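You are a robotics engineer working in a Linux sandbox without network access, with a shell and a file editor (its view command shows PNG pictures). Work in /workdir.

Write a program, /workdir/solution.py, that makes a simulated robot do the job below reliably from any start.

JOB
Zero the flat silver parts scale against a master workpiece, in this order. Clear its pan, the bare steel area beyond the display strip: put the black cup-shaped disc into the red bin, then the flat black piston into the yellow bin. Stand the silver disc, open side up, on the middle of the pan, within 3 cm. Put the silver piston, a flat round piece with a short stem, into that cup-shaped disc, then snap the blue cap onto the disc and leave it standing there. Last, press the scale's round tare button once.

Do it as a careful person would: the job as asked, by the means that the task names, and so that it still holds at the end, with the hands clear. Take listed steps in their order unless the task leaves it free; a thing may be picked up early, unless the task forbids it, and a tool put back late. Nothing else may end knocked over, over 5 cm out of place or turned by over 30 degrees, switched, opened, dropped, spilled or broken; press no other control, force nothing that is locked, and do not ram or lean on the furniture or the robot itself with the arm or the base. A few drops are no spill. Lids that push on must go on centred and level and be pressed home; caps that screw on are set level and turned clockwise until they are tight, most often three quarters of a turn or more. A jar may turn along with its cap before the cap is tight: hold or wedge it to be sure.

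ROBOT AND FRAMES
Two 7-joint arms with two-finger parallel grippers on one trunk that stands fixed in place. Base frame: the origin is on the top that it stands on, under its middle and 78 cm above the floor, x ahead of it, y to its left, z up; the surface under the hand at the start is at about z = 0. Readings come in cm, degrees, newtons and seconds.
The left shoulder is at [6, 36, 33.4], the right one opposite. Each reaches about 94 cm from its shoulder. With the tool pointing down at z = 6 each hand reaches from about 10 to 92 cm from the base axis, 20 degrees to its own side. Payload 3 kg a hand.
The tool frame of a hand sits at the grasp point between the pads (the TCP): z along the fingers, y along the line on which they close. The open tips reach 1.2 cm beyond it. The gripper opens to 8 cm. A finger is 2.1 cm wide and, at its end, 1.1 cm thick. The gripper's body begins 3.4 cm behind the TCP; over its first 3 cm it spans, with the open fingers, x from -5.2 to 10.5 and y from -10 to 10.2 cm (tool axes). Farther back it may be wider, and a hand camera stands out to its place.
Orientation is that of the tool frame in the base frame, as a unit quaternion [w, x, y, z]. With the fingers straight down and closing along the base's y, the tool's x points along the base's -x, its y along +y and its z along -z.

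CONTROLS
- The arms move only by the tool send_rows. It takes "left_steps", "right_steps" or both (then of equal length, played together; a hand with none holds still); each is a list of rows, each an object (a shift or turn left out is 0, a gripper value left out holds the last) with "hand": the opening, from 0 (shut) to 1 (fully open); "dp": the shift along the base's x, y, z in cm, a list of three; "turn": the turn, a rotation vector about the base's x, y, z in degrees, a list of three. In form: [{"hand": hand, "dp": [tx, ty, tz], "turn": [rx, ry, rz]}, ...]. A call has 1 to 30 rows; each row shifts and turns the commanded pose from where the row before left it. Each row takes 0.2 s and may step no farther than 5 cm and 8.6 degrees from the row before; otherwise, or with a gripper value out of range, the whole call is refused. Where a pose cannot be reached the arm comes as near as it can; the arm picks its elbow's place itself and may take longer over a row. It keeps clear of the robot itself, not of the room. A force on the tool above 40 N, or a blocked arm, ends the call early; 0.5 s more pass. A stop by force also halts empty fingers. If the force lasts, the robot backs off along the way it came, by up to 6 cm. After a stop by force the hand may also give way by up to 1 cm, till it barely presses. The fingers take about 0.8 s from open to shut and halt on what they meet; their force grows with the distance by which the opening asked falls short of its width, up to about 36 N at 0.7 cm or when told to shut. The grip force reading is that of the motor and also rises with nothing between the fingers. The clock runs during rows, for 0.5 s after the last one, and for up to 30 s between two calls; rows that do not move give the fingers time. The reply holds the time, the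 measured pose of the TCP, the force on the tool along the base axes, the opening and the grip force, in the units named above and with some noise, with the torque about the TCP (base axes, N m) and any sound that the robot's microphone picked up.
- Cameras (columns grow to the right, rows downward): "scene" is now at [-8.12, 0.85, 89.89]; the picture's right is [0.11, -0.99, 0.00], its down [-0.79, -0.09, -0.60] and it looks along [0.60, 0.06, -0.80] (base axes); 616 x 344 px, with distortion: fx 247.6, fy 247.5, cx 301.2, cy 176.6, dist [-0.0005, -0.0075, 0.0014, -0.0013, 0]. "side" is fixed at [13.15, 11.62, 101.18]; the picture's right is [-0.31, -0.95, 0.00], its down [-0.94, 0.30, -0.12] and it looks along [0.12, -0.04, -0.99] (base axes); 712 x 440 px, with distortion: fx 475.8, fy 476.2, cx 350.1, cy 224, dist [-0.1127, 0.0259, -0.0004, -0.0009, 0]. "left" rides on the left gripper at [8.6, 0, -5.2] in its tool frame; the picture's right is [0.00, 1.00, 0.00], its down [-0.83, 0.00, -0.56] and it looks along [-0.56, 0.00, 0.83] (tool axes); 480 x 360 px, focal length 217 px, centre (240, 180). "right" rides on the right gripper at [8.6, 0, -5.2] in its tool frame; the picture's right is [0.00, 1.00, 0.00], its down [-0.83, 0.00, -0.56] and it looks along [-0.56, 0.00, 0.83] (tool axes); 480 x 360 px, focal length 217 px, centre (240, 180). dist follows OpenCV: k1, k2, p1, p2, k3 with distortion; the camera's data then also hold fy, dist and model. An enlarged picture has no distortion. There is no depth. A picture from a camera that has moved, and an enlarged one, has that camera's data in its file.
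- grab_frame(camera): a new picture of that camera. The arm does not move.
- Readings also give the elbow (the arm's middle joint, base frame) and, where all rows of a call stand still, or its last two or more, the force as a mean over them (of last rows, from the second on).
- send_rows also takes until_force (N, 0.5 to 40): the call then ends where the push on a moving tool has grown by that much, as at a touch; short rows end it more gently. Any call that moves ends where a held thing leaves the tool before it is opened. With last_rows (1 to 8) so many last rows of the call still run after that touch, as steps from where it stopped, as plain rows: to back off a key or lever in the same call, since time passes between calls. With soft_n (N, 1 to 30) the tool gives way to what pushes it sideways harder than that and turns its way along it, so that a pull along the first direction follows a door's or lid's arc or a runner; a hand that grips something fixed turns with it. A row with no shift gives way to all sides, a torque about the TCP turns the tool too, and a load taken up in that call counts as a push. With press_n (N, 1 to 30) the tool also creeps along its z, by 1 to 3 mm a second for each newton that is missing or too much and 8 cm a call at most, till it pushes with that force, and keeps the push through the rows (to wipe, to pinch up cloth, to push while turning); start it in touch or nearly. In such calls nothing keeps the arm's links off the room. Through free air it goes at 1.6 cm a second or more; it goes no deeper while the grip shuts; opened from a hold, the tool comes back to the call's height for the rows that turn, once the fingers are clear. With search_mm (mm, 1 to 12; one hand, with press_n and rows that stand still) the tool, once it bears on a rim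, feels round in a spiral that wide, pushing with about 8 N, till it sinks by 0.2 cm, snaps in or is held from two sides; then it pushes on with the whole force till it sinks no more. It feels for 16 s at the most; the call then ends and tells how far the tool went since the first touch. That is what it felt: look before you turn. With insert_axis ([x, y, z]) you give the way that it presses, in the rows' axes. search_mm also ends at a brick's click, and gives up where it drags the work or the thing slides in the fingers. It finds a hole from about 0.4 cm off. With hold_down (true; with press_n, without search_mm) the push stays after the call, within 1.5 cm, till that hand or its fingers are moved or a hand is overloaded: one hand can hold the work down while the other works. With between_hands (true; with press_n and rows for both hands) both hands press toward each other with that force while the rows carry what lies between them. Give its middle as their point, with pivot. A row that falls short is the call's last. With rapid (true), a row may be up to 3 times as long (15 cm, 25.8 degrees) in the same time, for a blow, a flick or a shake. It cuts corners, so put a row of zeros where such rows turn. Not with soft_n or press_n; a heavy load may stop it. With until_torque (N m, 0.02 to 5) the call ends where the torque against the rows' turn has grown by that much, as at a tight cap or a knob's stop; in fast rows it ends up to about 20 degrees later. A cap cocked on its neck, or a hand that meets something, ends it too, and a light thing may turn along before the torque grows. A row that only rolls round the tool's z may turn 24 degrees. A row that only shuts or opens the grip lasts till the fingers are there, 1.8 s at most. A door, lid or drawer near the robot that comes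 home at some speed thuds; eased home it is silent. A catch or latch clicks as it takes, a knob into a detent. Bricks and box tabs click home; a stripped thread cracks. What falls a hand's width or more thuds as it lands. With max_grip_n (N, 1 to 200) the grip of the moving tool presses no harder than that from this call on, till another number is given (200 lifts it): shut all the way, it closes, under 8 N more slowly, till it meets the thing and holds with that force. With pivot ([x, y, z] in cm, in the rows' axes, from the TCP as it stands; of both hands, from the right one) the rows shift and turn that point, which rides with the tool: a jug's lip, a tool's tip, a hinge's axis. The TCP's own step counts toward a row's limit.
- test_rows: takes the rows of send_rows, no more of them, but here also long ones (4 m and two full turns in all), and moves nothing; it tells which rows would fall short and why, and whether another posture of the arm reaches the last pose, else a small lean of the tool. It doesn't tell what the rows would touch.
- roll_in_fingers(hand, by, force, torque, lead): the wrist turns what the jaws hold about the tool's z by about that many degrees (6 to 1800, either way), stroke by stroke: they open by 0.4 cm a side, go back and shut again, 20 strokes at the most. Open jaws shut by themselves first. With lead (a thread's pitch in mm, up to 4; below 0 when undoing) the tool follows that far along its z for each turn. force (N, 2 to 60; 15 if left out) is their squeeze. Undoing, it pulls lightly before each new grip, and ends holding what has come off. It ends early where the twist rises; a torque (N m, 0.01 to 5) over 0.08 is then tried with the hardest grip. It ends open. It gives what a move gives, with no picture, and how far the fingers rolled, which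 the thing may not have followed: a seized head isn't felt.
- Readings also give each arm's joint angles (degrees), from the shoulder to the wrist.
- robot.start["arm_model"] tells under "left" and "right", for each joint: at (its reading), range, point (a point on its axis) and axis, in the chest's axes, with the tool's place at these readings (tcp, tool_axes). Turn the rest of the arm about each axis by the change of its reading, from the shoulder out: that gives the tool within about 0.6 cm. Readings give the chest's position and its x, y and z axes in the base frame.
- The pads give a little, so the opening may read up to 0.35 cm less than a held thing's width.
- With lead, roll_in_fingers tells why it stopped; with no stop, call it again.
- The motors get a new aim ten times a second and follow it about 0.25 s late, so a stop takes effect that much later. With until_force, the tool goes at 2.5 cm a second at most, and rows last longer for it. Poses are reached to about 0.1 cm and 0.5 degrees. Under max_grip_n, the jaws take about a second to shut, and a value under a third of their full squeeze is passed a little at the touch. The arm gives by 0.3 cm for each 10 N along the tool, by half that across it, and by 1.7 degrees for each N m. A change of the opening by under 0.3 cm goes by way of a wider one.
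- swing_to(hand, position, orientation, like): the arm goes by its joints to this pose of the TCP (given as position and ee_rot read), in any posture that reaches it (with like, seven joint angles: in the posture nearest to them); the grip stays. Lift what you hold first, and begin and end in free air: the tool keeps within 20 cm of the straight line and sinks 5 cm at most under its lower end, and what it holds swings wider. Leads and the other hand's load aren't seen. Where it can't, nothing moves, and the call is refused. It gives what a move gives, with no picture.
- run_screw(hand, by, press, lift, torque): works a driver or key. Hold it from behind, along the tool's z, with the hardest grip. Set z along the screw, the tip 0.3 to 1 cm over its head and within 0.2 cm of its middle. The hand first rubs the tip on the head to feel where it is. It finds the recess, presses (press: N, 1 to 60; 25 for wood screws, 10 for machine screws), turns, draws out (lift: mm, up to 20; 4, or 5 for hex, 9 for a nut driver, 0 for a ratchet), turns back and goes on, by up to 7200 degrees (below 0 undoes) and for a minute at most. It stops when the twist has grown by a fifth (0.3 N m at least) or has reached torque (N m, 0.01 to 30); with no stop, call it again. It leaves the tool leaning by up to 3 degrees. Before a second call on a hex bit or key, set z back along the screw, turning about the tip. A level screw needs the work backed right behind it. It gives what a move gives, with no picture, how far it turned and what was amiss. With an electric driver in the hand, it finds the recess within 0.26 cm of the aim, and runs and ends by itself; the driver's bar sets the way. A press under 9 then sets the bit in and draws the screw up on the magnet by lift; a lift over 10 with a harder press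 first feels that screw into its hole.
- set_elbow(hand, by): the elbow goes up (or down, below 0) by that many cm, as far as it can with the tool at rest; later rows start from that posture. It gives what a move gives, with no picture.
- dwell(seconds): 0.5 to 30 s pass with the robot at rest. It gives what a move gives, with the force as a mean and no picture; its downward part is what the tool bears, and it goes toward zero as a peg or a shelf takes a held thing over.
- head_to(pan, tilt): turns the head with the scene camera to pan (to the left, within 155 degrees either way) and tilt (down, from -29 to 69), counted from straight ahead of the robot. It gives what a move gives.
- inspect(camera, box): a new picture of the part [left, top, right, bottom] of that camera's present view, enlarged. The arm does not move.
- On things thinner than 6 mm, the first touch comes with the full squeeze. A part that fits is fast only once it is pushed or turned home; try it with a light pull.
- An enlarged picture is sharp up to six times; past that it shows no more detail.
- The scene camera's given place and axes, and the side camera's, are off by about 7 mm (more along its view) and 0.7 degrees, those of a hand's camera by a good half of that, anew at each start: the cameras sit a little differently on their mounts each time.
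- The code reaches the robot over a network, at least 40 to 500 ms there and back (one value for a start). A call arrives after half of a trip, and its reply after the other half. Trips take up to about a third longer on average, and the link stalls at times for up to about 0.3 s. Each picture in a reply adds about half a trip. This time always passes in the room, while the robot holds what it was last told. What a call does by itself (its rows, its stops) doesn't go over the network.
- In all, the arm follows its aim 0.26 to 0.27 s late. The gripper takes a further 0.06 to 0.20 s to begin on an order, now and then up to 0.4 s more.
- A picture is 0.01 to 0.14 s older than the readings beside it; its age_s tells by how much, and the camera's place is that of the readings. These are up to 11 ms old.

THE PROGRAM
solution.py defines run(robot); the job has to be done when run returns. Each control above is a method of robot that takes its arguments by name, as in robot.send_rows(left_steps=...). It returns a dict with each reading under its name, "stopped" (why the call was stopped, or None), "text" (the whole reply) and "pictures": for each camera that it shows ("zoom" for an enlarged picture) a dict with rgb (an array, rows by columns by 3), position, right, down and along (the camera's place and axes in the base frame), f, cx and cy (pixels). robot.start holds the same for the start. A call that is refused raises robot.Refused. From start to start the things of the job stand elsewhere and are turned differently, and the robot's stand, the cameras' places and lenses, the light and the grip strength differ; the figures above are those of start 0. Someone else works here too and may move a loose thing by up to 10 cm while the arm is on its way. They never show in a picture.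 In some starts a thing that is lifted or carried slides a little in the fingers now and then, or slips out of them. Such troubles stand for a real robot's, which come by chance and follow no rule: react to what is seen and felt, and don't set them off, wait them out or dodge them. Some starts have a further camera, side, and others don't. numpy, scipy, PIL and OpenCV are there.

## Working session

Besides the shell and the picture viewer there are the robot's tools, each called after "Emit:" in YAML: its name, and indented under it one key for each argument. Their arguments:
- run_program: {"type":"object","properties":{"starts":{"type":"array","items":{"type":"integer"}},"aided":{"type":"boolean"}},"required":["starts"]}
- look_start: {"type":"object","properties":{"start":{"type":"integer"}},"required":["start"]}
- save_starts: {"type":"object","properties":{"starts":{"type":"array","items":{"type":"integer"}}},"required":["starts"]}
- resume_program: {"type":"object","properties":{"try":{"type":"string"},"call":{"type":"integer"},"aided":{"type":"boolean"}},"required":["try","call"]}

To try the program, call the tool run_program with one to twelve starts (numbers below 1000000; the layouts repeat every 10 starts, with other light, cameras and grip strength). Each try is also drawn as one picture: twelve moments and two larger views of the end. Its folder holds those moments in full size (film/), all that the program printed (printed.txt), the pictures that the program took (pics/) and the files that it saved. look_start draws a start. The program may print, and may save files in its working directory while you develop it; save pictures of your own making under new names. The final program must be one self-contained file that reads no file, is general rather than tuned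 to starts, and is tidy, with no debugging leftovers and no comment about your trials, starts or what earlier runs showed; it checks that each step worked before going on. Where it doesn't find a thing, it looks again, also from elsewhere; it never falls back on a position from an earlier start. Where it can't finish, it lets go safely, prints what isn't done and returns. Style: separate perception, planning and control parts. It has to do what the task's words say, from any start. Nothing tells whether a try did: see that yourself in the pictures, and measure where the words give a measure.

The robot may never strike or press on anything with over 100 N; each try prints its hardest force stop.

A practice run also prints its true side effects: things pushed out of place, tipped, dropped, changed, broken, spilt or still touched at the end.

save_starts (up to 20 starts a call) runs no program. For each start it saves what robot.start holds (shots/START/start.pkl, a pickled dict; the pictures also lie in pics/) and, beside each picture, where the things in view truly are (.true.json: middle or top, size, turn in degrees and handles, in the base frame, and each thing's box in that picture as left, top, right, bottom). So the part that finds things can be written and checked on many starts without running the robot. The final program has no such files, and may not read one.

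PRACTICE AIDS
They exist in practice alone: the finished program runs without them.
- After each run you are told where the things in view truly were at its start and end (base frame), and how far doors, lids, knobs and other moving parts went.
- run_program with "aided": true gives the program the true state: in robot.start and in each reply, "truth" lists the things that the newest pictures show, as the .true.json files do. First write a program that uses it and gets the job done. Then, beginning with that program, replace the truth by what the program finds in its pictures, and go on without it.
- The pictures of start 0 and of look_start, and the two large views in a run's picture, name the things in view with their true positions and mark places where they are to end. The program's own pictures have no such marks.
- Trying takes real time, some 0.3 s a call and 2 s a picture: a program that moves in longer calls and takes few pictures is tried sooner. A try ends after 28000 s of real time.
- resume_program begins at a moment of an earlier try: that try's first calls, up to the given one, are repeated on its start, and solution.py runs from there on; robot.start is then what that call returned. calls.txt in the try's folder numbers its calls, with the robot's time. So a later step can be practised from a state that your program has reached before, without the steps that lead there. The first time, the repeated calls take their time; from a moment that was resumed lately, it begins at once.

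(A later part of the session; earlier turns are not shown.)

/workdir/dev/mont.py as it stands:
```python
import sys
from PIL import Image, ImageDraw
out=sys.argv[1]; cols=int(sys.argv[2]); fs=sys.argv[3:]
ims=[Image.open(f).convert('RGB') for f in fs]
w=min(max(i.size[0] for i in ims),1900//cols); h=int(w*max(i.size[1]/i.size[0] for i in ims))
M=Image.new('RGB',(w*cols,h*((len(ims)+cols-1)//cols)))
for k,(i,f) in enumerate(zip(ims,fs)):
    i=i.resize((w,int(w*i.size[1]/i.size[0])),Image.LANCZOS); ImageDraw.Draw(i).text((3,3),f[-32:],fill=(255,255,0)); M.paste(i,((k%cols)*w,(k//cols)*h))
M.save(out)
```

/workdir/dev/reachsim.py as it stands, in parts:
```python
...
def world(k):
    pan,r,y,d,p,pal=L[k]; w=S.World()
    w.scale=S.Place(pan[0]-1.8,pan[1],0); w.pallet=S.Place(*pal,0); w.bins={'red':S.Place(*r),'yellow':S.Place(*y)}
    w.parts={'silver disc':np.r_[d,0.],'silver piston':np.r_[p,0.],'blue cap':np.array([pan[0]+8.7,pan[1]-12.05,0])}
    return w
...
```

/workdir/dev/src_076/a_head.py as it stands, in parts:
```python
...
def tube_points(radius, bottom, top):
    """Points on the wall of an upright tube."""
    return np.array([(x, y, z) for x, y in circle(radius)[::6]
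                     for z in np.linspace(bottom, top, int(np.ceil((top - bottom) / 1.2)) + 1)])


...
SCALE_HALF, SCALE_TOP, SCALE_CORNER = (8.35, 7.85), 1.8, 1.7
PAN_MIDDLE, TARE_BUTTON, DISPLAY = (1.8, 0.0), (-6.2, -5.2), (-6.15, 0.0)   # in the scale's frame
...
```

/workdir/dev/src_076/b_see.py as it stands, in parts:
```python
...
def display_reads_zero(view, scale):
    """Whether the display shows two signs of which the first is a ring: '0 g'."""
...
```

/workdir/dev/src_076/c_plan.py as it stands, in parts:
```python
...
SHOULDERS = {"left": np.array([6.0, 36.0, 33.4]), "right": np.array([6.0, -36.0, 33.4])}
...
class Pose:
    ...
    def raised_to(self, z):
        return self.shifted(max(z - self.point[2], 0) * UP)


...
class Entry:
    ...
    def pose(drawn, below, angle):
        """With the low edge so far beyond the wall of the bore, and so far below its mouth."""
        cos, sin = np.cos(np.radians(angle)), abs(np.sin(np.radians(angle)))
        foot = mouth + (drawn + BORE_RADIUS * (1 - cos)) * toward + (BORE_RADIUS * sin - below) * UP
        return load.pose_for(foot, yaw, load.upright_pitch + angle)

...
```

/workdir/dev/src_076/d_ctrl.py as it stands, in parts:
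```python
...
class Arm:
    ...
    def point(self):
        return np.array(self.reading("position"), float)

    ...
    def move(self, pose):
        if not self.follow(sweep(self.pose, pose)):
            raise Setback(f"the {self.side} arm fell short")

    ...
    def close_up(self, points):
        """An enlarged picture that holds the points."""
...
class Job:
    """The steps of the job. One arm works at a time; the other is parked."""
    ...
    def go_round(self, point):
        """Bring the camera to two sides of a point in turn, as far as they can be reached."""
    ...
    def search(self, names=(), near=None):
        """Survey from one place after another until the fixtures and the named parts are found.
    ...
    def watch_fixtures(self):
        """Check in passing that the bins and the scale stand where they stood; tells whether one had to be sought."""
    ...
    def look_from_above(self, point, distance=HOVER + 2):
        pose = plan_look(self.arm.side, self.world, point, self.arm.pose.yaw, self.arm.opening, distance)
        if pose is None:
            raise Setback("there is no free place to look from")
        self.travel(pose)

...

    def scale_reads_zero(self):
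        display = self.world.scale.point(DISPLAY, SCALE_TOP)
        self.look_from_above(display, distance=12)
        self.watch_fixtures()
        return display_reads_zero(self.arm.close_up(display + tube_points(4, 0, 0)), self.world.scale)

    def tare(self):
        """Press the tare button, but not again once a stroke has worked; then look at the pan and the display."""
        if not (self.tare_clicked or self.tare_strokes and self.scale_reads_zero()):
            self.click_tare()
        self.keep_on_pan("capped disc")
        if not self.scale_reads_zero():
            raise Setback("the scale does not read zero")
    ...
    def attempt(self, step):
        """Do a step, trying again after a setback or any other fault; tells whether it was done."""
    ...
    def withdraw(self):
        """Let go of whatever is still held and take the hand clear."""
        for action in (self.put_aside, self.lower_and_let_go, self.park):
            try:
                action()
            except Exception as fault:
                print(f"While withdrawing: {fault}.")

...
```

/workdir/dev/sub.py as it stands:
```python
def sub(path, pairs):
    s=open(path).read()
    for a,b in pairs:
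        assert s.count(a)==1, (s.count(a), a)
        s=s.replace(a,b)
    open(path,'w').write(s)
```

```bash
cd /workdir && tail -52 runs/077_start74563/calls.txt | tr '\n' ';'; echo; ls runs/077_start74563/pics/*.png | tail -16 | xargs -n1 basename | tr '\n' ' '; python dev/mont.py pics/t74563.png 4 $(ls runs/077_start74563/pics/*.png | tail -16)
```

```text
163 248.1 s send_rows;164 248.2 s test_rows;165 253.9 s send_rows;166 254.1 s inspect;167 256.3 s send_rows;168 261.2 s send_rows;169 262.6 s send_rows;170 264.3 s send_rows;171 264.4 s test_rows;172 267.1 s send_rows;173 267.2 s inspect;174 268.9 s send_rows;175 269.0 s test_rows;176 270.9 s send_rows;177 273.3 s send_rows;178 275.6 s send_rows;179 279.0 s send_rows;180 280.7 s send_rows;181 282.1 s send_rows;182 282.3 s test_rows;183 284.8 s send_rows;184 284.9 s inspect;185 285.2 s grab_frame;186 287.1 s send_rows;187 287.3 s test_rows;188 293.7 s send_rows;189 293.8 s inspect;190 296.5 s send_rows;191 298.5 s send_rows;192 299.8 s send_rows;193 304.9 s send_rows;194 306.6 s send_rows;195 308.2 s send_rows;196 308.4 s test_rows;197 312.2 s send_rows;198 312.3 s inspect;199 312.8 s grab_frame;200 313.2 s test_rows;201 316.9 s send_rows;202 317.0 s grab_frame;203 317.4 s inspect;204 317.6 s test_rows;205 320.6 s send_rows;206 320.8 s inspect;207 321.1 s grab_frame;208 321.5 s test_rows;209 324.6 s send_rows;210 324.7 s grab_frame;211 325.1 s inspect;212 325.3 s test_rows;213 332.4 s send_rows;214 336.0 s send_rows;
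186_right.png 187_zoom.png 189_zoom.png 196_zoom.png 203_zoom.png 216_zoom.png 217_right.png 221_zoom.png 231_zoom.png 232_right.png 235_right.png 236_zoom.png 239_zoom.png 240_right.png 244_right.png 245_zoom.png 
```

View /workdir/pics/t74563.png

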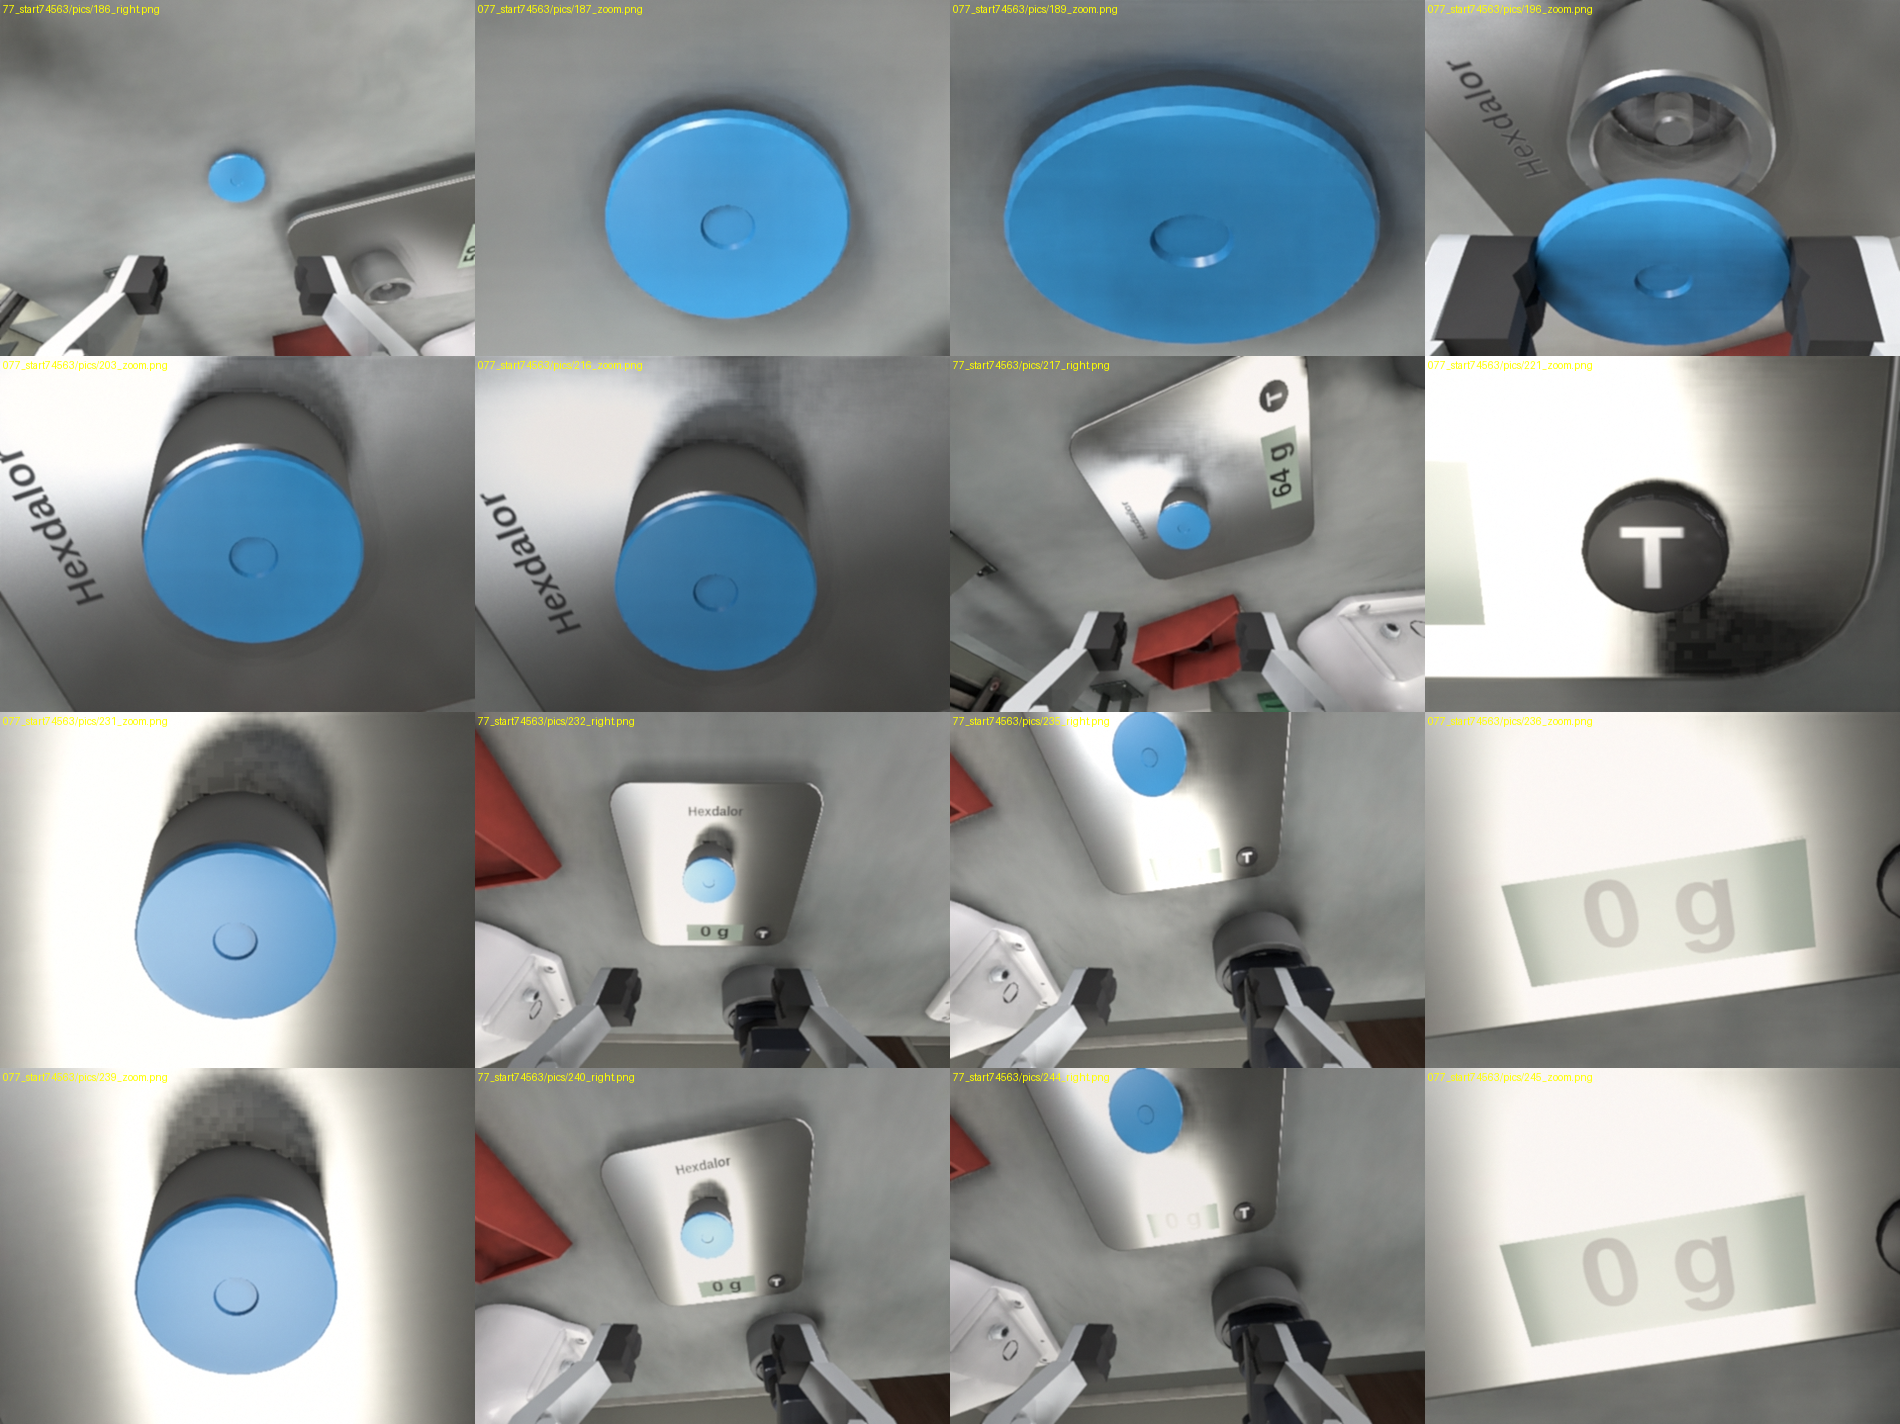

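```bash
cd /workdir && ls runs/077_start652346/pics/*.png | xargs -n1 basename | tr '\n' ' '; python dev/mont.py pics/t652346.png 6 $(ls runs/077_start652346/pics/*.png | sed -n 25,54p)
```

```text
000_left.png 000_right.png 000_scene.png 000_side.png 009_right.png 010_zoom.png 011_zoom.png 012_zoom.png 013_zoom.png 014_zoom.png 015_zoom.png 016_zoom.png 017_zoom.png 019_zoom.png 022_right.png 028_zoom.png 033_zoom.png 036_zoom.png 040_zoom.png 044_zoom.png 047_zoom.png 051_zoom.png 056_right.png 057_zoom.png 059_zoom.png 068_right.png 077_right.png 078_zoom.png 084_right.png 085_zoom.png 087_zoom.png 095_right.png 103_right.png 104_zoom.png 111_right.png 112_zoom.png 114_zoom.png 120_right.png 121_zoom.png 130_right.png 131_zoom.png 132_zoom.png 133_zoom.png 134_zoom.png 135_zoom.png 140_right.png 141_zoom.png 143_zoom.png 149_zoom.png 150_right.png 158_zoom.png 159_right.png 163_right.png 164_zoom.png 166_zoom.png 172_zoom.png 181_zoom.png 182_right.png 183_zoom.png 188_right.png 189_zoom.png 191_zoom.png 198_zoom.png 206_zoom.png 218_zoom.png 219_right.png 223_zoom.png 233_zoom.png 234_right.png 237_right.png 238_zoom.png 
```

View /workdir/pics/t652346.png

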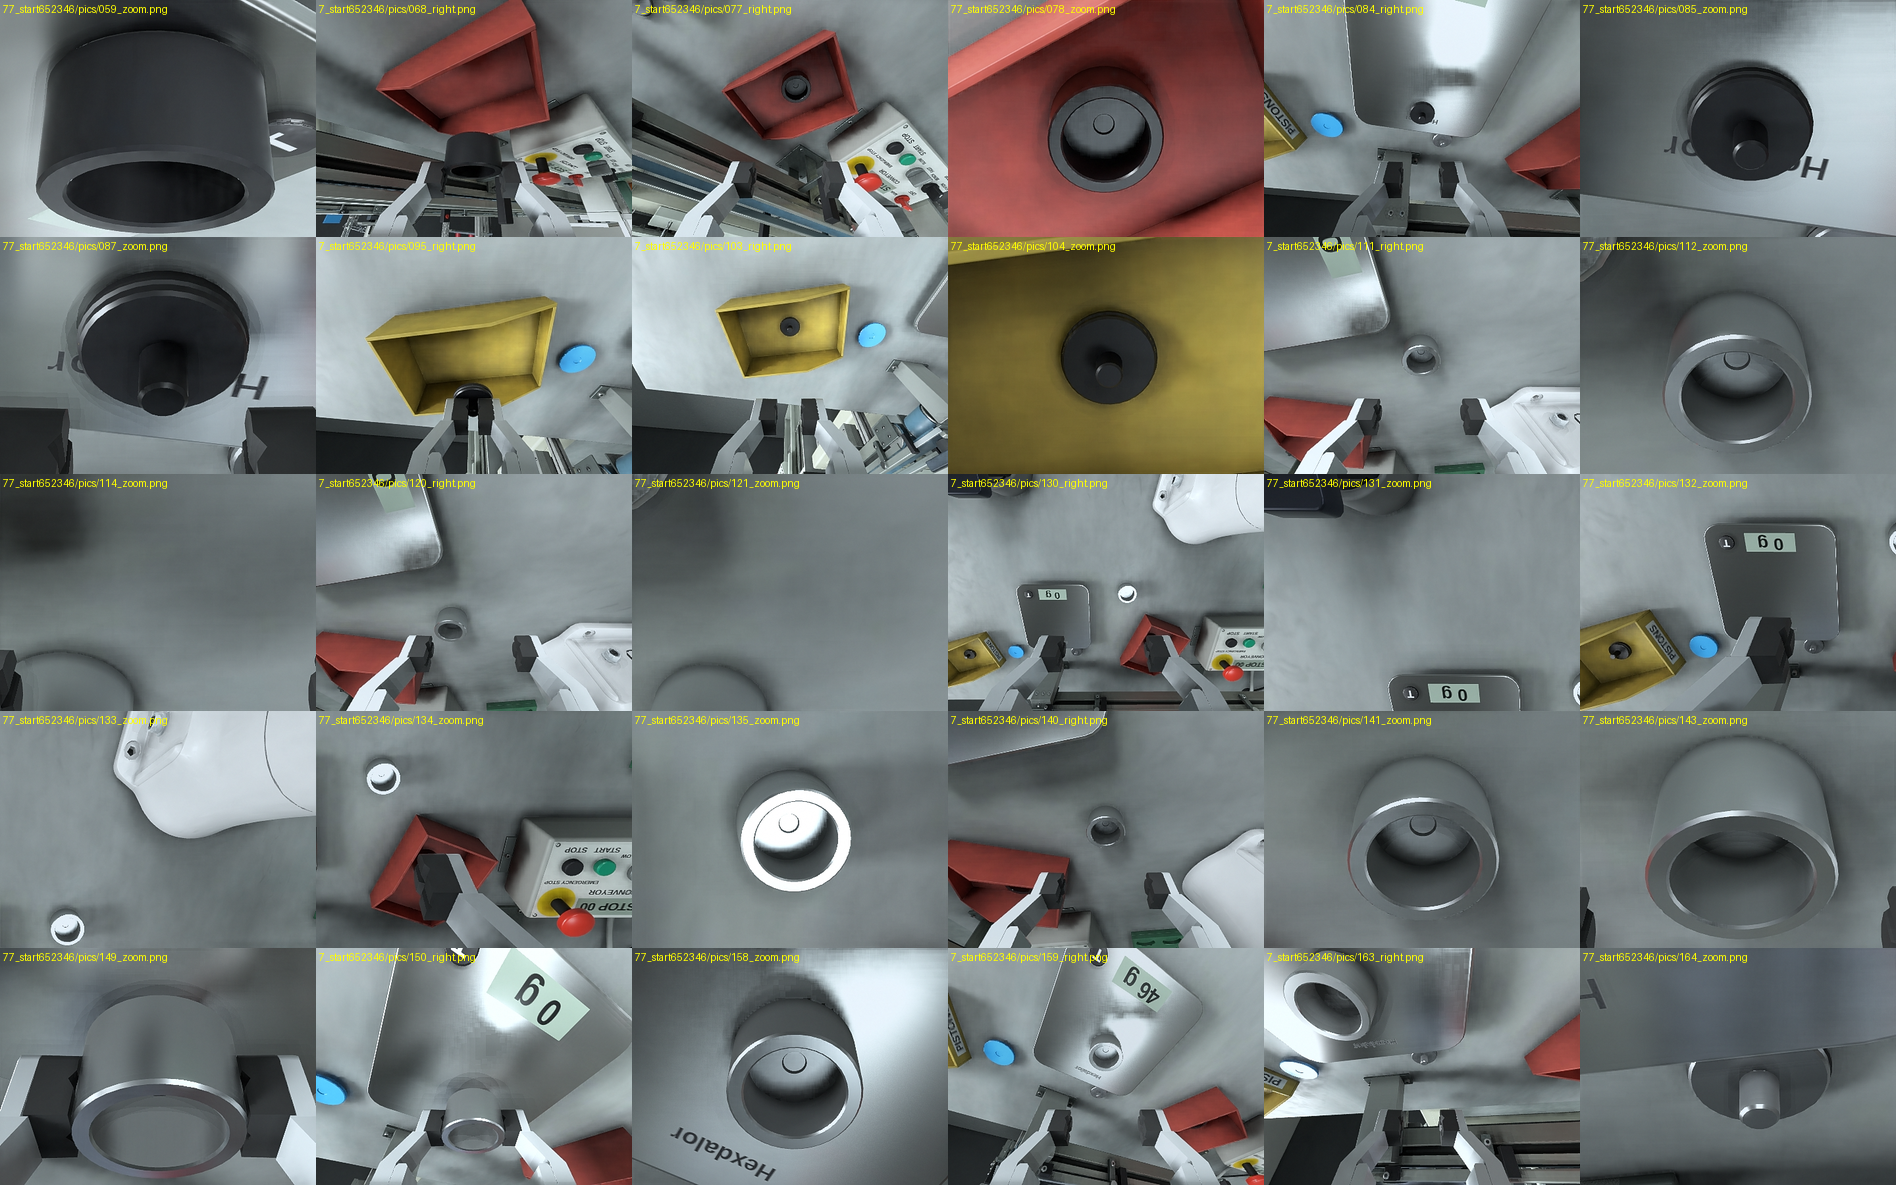

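```bash
cd /workdir && python - <<'EOF'
exec(open('dev/sub.py').read())
sub('src/d_ctrl.py', [('''    def scale_reads_zero(self):
        display = self.world.scale.point(DISPLAY, SCALE_TOP)
        self.look_from_above(display, distance=12)
        self.watch_fixtures()
        return display_reads_zero(self.arm.close_up(display + tube_points(4, 0, 0)), self.world.scale)
''','''    def scale_reads_zero(self):
        """Read the display from above and, since glare may hide the zero there, from two more sides."""
        def display():
            return self.world.scale.point(DISPLAY, SCALE_TOP)

        def sees_zero():
            return display_reads_zero(self.arm.close_up(display() + tube_points(4, 0, 0)), self.world.scale)

        self.look_from_above(display(), distance=12)
        self.watch_fixtures()
        return sees_zero() or any(sees_zero() for _ in self.go_round(display()))
''')])
EOF
cat src/z_extra.py; cat build.py
```

```text
def run(robot):
    for side in SHOULDERS:
        if side not in robot.start["pictures"]: robot.start["pictures"][side]=robot.grab_frame(camera=side)["pictures"][side]
    class Wrap:
        clicks=0; broke=False
        def __getattr__(self,n): return getattr(robot,n)
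        def send_rows(self,**k):
            r=robot.send_rows(**k)
            Wrap.clicks+=r["text"].count("heard: click")
            if "last_rows" in k and not Wrap.broke:
                Wrap.broke=True; raise robot.Refused("test")
            return r
    job=Job(Wrap())
    job.arm.move(job.arm.pose.raised_to(20))
    job.world.parts.update({"black disc":np.array([39.1,29.2,.3]),"black piston":np.array([41.9,-18.1,.3])}); job.search(["capped disc"])
    print(job.attempt(job.tare), job.tare_strokes, Wrap.clicks)
    job.withdraw()
import re,sys
s=''.join(open('/workdir/src/'+f).read() for f in ('a_head.py','b_see.py','c_plan.py','d_ctrl.py'))
if 'final' in sys.argv:
    s=re.sub(r'^ *LOG\(.*\n','',s,flags=re.M); s=re.sub(r'^.*# LOG\n\n?','',s,flags=re.M)
else:
    s+='''

def LOG(*a):
    with open("log.txt","a") as f: f.write(" ".join(str(x) for x in a).replace("np.float64","")+"\\n")
def DUMP(*a):
    import pickle
    with open("dump.pkl","ab") as f: pickle.dump(a,f)
def run(robot):
    for side in SHOULDERS:
        if side not in robot.start["pictures"]: robot.start["pictures"][side]=robot.grab_frame(camera=side)["pictures"][side]
    Job(robot).run()
'''
    if 'extra' in sys.argv: s+=open('/workdir/src/z_extra.py').read()
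open('/workdir/solution.py','w').write(s)
```

```bash
cd /workdir && cat > src/z_extra.py <<'EOF'

def run(robot):
    for side in SHOULDERS:
        if side not in robot.start["pictures"]: robot.start["pictures"][side]=robot.grab_frame(camera=side)["pictures"][side]
    job=Job(robot)
    job.arm.move(job.arm.pose.raised_to(20))
    job.world.parts.update({"black disc":np.array([26.7,27.2,.3]),"black piston":np.array([40.9,-26.7,.3])}); job.search(["capped disc"])
    print("before the stroke:", job.scale_reads_zero())
    print(job.attempt(job.tare), job.tare_strokes)
    d=job.world.scale.point(DISPLAY, SCALE_TOP)
    print("side looks:", [display_reads_zero(job.arm.close_up(d + tube_points(4, 0, 0)), job.world.scale) for _ in job.go_round(d)])
    job.withdraw()
EOF
python build.py extra
```

```text
(no output)
```

Emit:
resume_program:
  try: "077_start74563"
  call: 183

```text
start 74563: the program ran to its end; ended at 437 s after 107 calls; force stops 0; side effects: none; picture: runs/078_start74563/film.png
truly, at the start (base frame, cm): disc middle [25.1, 2.6, 2.9], turned -81.0 degrees; rejects bin middle [26.4, 27.0, 2.5], turned -171.0 degrees; piston middle [23.5, 10.1, 2.6], turned 99.0 degrees; pistons bin middle [40.6, -28.5, 2.5], turned 78.0 degrees; disc middle [17.5, 17.0, 1.3], turned 0.0 degrees; parts scale pan top [20.8, 6.1, 1.8], turned -90.0 degrees; piston middle [36.9, 4.2, 0.8], turned -70.0 degrees; parts scale tare button middle [12.8, 0.9, 1.9], slid to -0.0 (shut 0.0, open 0.2); emergency stop middle [39.0, 44.9, 8.1], slid to 0.0 (shut 0.0, open 0.8); pallet plate middle [49.5, 9.8, 13.0], turned 0.0 degrees; conveyor stop button middle [33.2, 44.9, 6.0], slid to -0.0 (shut 0.0, open 0.4); conveyor start button middle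 [33.2, 48.8, 6.0], slid to -0.0 (shut 0.0, open 0.4); belt speed dial middle [34.1, 53.5, 6.4], turned to 0.0 degrees (shut -45.0, open 45.0); disc middle [46.4, 16.1, 16.1], turned 0.0 degrees; main switch middle [39.6, 60.3, 6.4], turned to 90.0 degrees (shut 0.0, open 90.0); destination switch middle [34.3, 60.3, 6.4], turned to -45.0 degrees (shut -45.0, open 45.0)
truly, at the end (base frame, cm): disc middle [26.6, 27.2, 1.4], turned -41.0 degrees; rejects bin middle [26.4, 27.0, 2.5], turned -171.0 degrees; piston middle [40.9, -26.7, 1.1], turned 50.0 degrees; pistons bin middle [40.6, -28.5, 2.5], turned 77.0 degrees; disc middle [21.3, 6.5, 3.1], turned -5.0 degrees; parts scale pan top [20.8, 6.1, 1.8], turned -90.0 degrees; piston middle [21.2, 6.5, 3.1], turned -69.0 degrees; parts scale tare button middle [12.8, 0.9, 1.9], slid to -0.0 (shut 0.0, open 0.2); pallet gate middle [37.1, 70.0, 13.5], slid to 0.0 (shut 0.0, open 2.4); destination switch middle [34.3, 60.3, 6.4], turned to -45.0 degrees (shut -45.0, open 45.0); belt speed dial middle [34.1, 53.5, 6.4], turned to 0.0 degrees (shut -45.0, open 45.0); main switch middle [39.6, 60.3, 6.4], turned to 90.0 degrees (shut 0.0, open 90.0); emergency stop middle [39.0, 44.9, 8.1], slid to 0.0 (shut 0.0, open 0.8); conveyor start button middle [33.2, 48.8, 6.0], slid to -0.0 (shut 0.0, open 0.4); conveyor stop button middle [33.2, 44.9, 6.0], slid to -0.0 (shut 0.0, open 0.4); press lever middle [33.5, 95.5, 32.0], turned to -0.0 degrees (shut 0.0, open 90.0)
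truly, parts that move: parts scale tare button slides from 0 (shut) to 2 (open) mm: -0 at the start, -0 to -0 on the way, -0 at the end; emergency stop slides from 0 (shut) to 8 (open) mm: 0 at the start, 0 to 0 on the way, 0 at the end; conveyor stop button slides from 0 (shut) to 4 (open) mm: -0 at the start, -0 to -0 on the way, -0 at the end; conveyor start button slides from 0 (shut) to 4 (open) mm: -0 at the start, -0 to -0 on the way, -0 at the end; belt speed dial turns from -45 (shut) to 45 (open) degrees: 0 at the start, 0 to 0 on the way, 0 at the end; main switch turns from 0 (shut) to 90 (open) degrees: 90 at the start, 90 to 90 on the way, 90 at the end; destination switch turns from -45 (shut) to 45 (open) degrees: -45 at the start, -45 to -45 on the way, -45 at the end; pallet gate slides from 0 (shut) to 24 (open) mm: 0 at the start, 0 to 0 on the way, 0 at the end
before the stroke: False
True 1
side looks: [True, True]
```

```bash
cd /workdir && python build.py final && python dev/lint.py solution.py; diff solution.py dev/final_076.py; grep -nE "LOG|DUMP|open\(|pickle|truth|import " solution.py; cp solution.py dev/final_079.py; rm -rf dev/src_079; cp -r src dev/src_079
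```

```text
no docstring: ['__init__', 'refine', 'misfits', '__init__', '__init__', 'merit']
1912,1919c1912,1913
<         """Read the display from above and, since glare may hide the zero there, from two more sides."""
<         def display():
<             return self.world.scale.point(DISPLAY, SCALE_TOP)
< 
<         def sees_zero():
<             return display_reads_zero(self.arm.close_up(display() + tube_points(4, 0, 0)), self.world.scale)
< 
<         self.look_from_above(display(), distance=12)
---
>         display = self.world.scale.point(DISPLAY, SCALE_TOP)
>         self.look_from_above(display, distance=12)
1921c1915
<         return sees_zero() or any(sees_zero() for _ in self.go_round(display()))
---
>         return display_reads_zero(self.arm.close_up(display + tube_points(4, 0, 0)), self.world.scale)
7:import itertools
8:from dataclasses import dataclass, replace
10:import cv2
11:import numpy as np
12:from scipy.optimize import least_squares, minimize
13:from scipy.signal import correlate
14:from scipy.spatial.transform import Rotation
```

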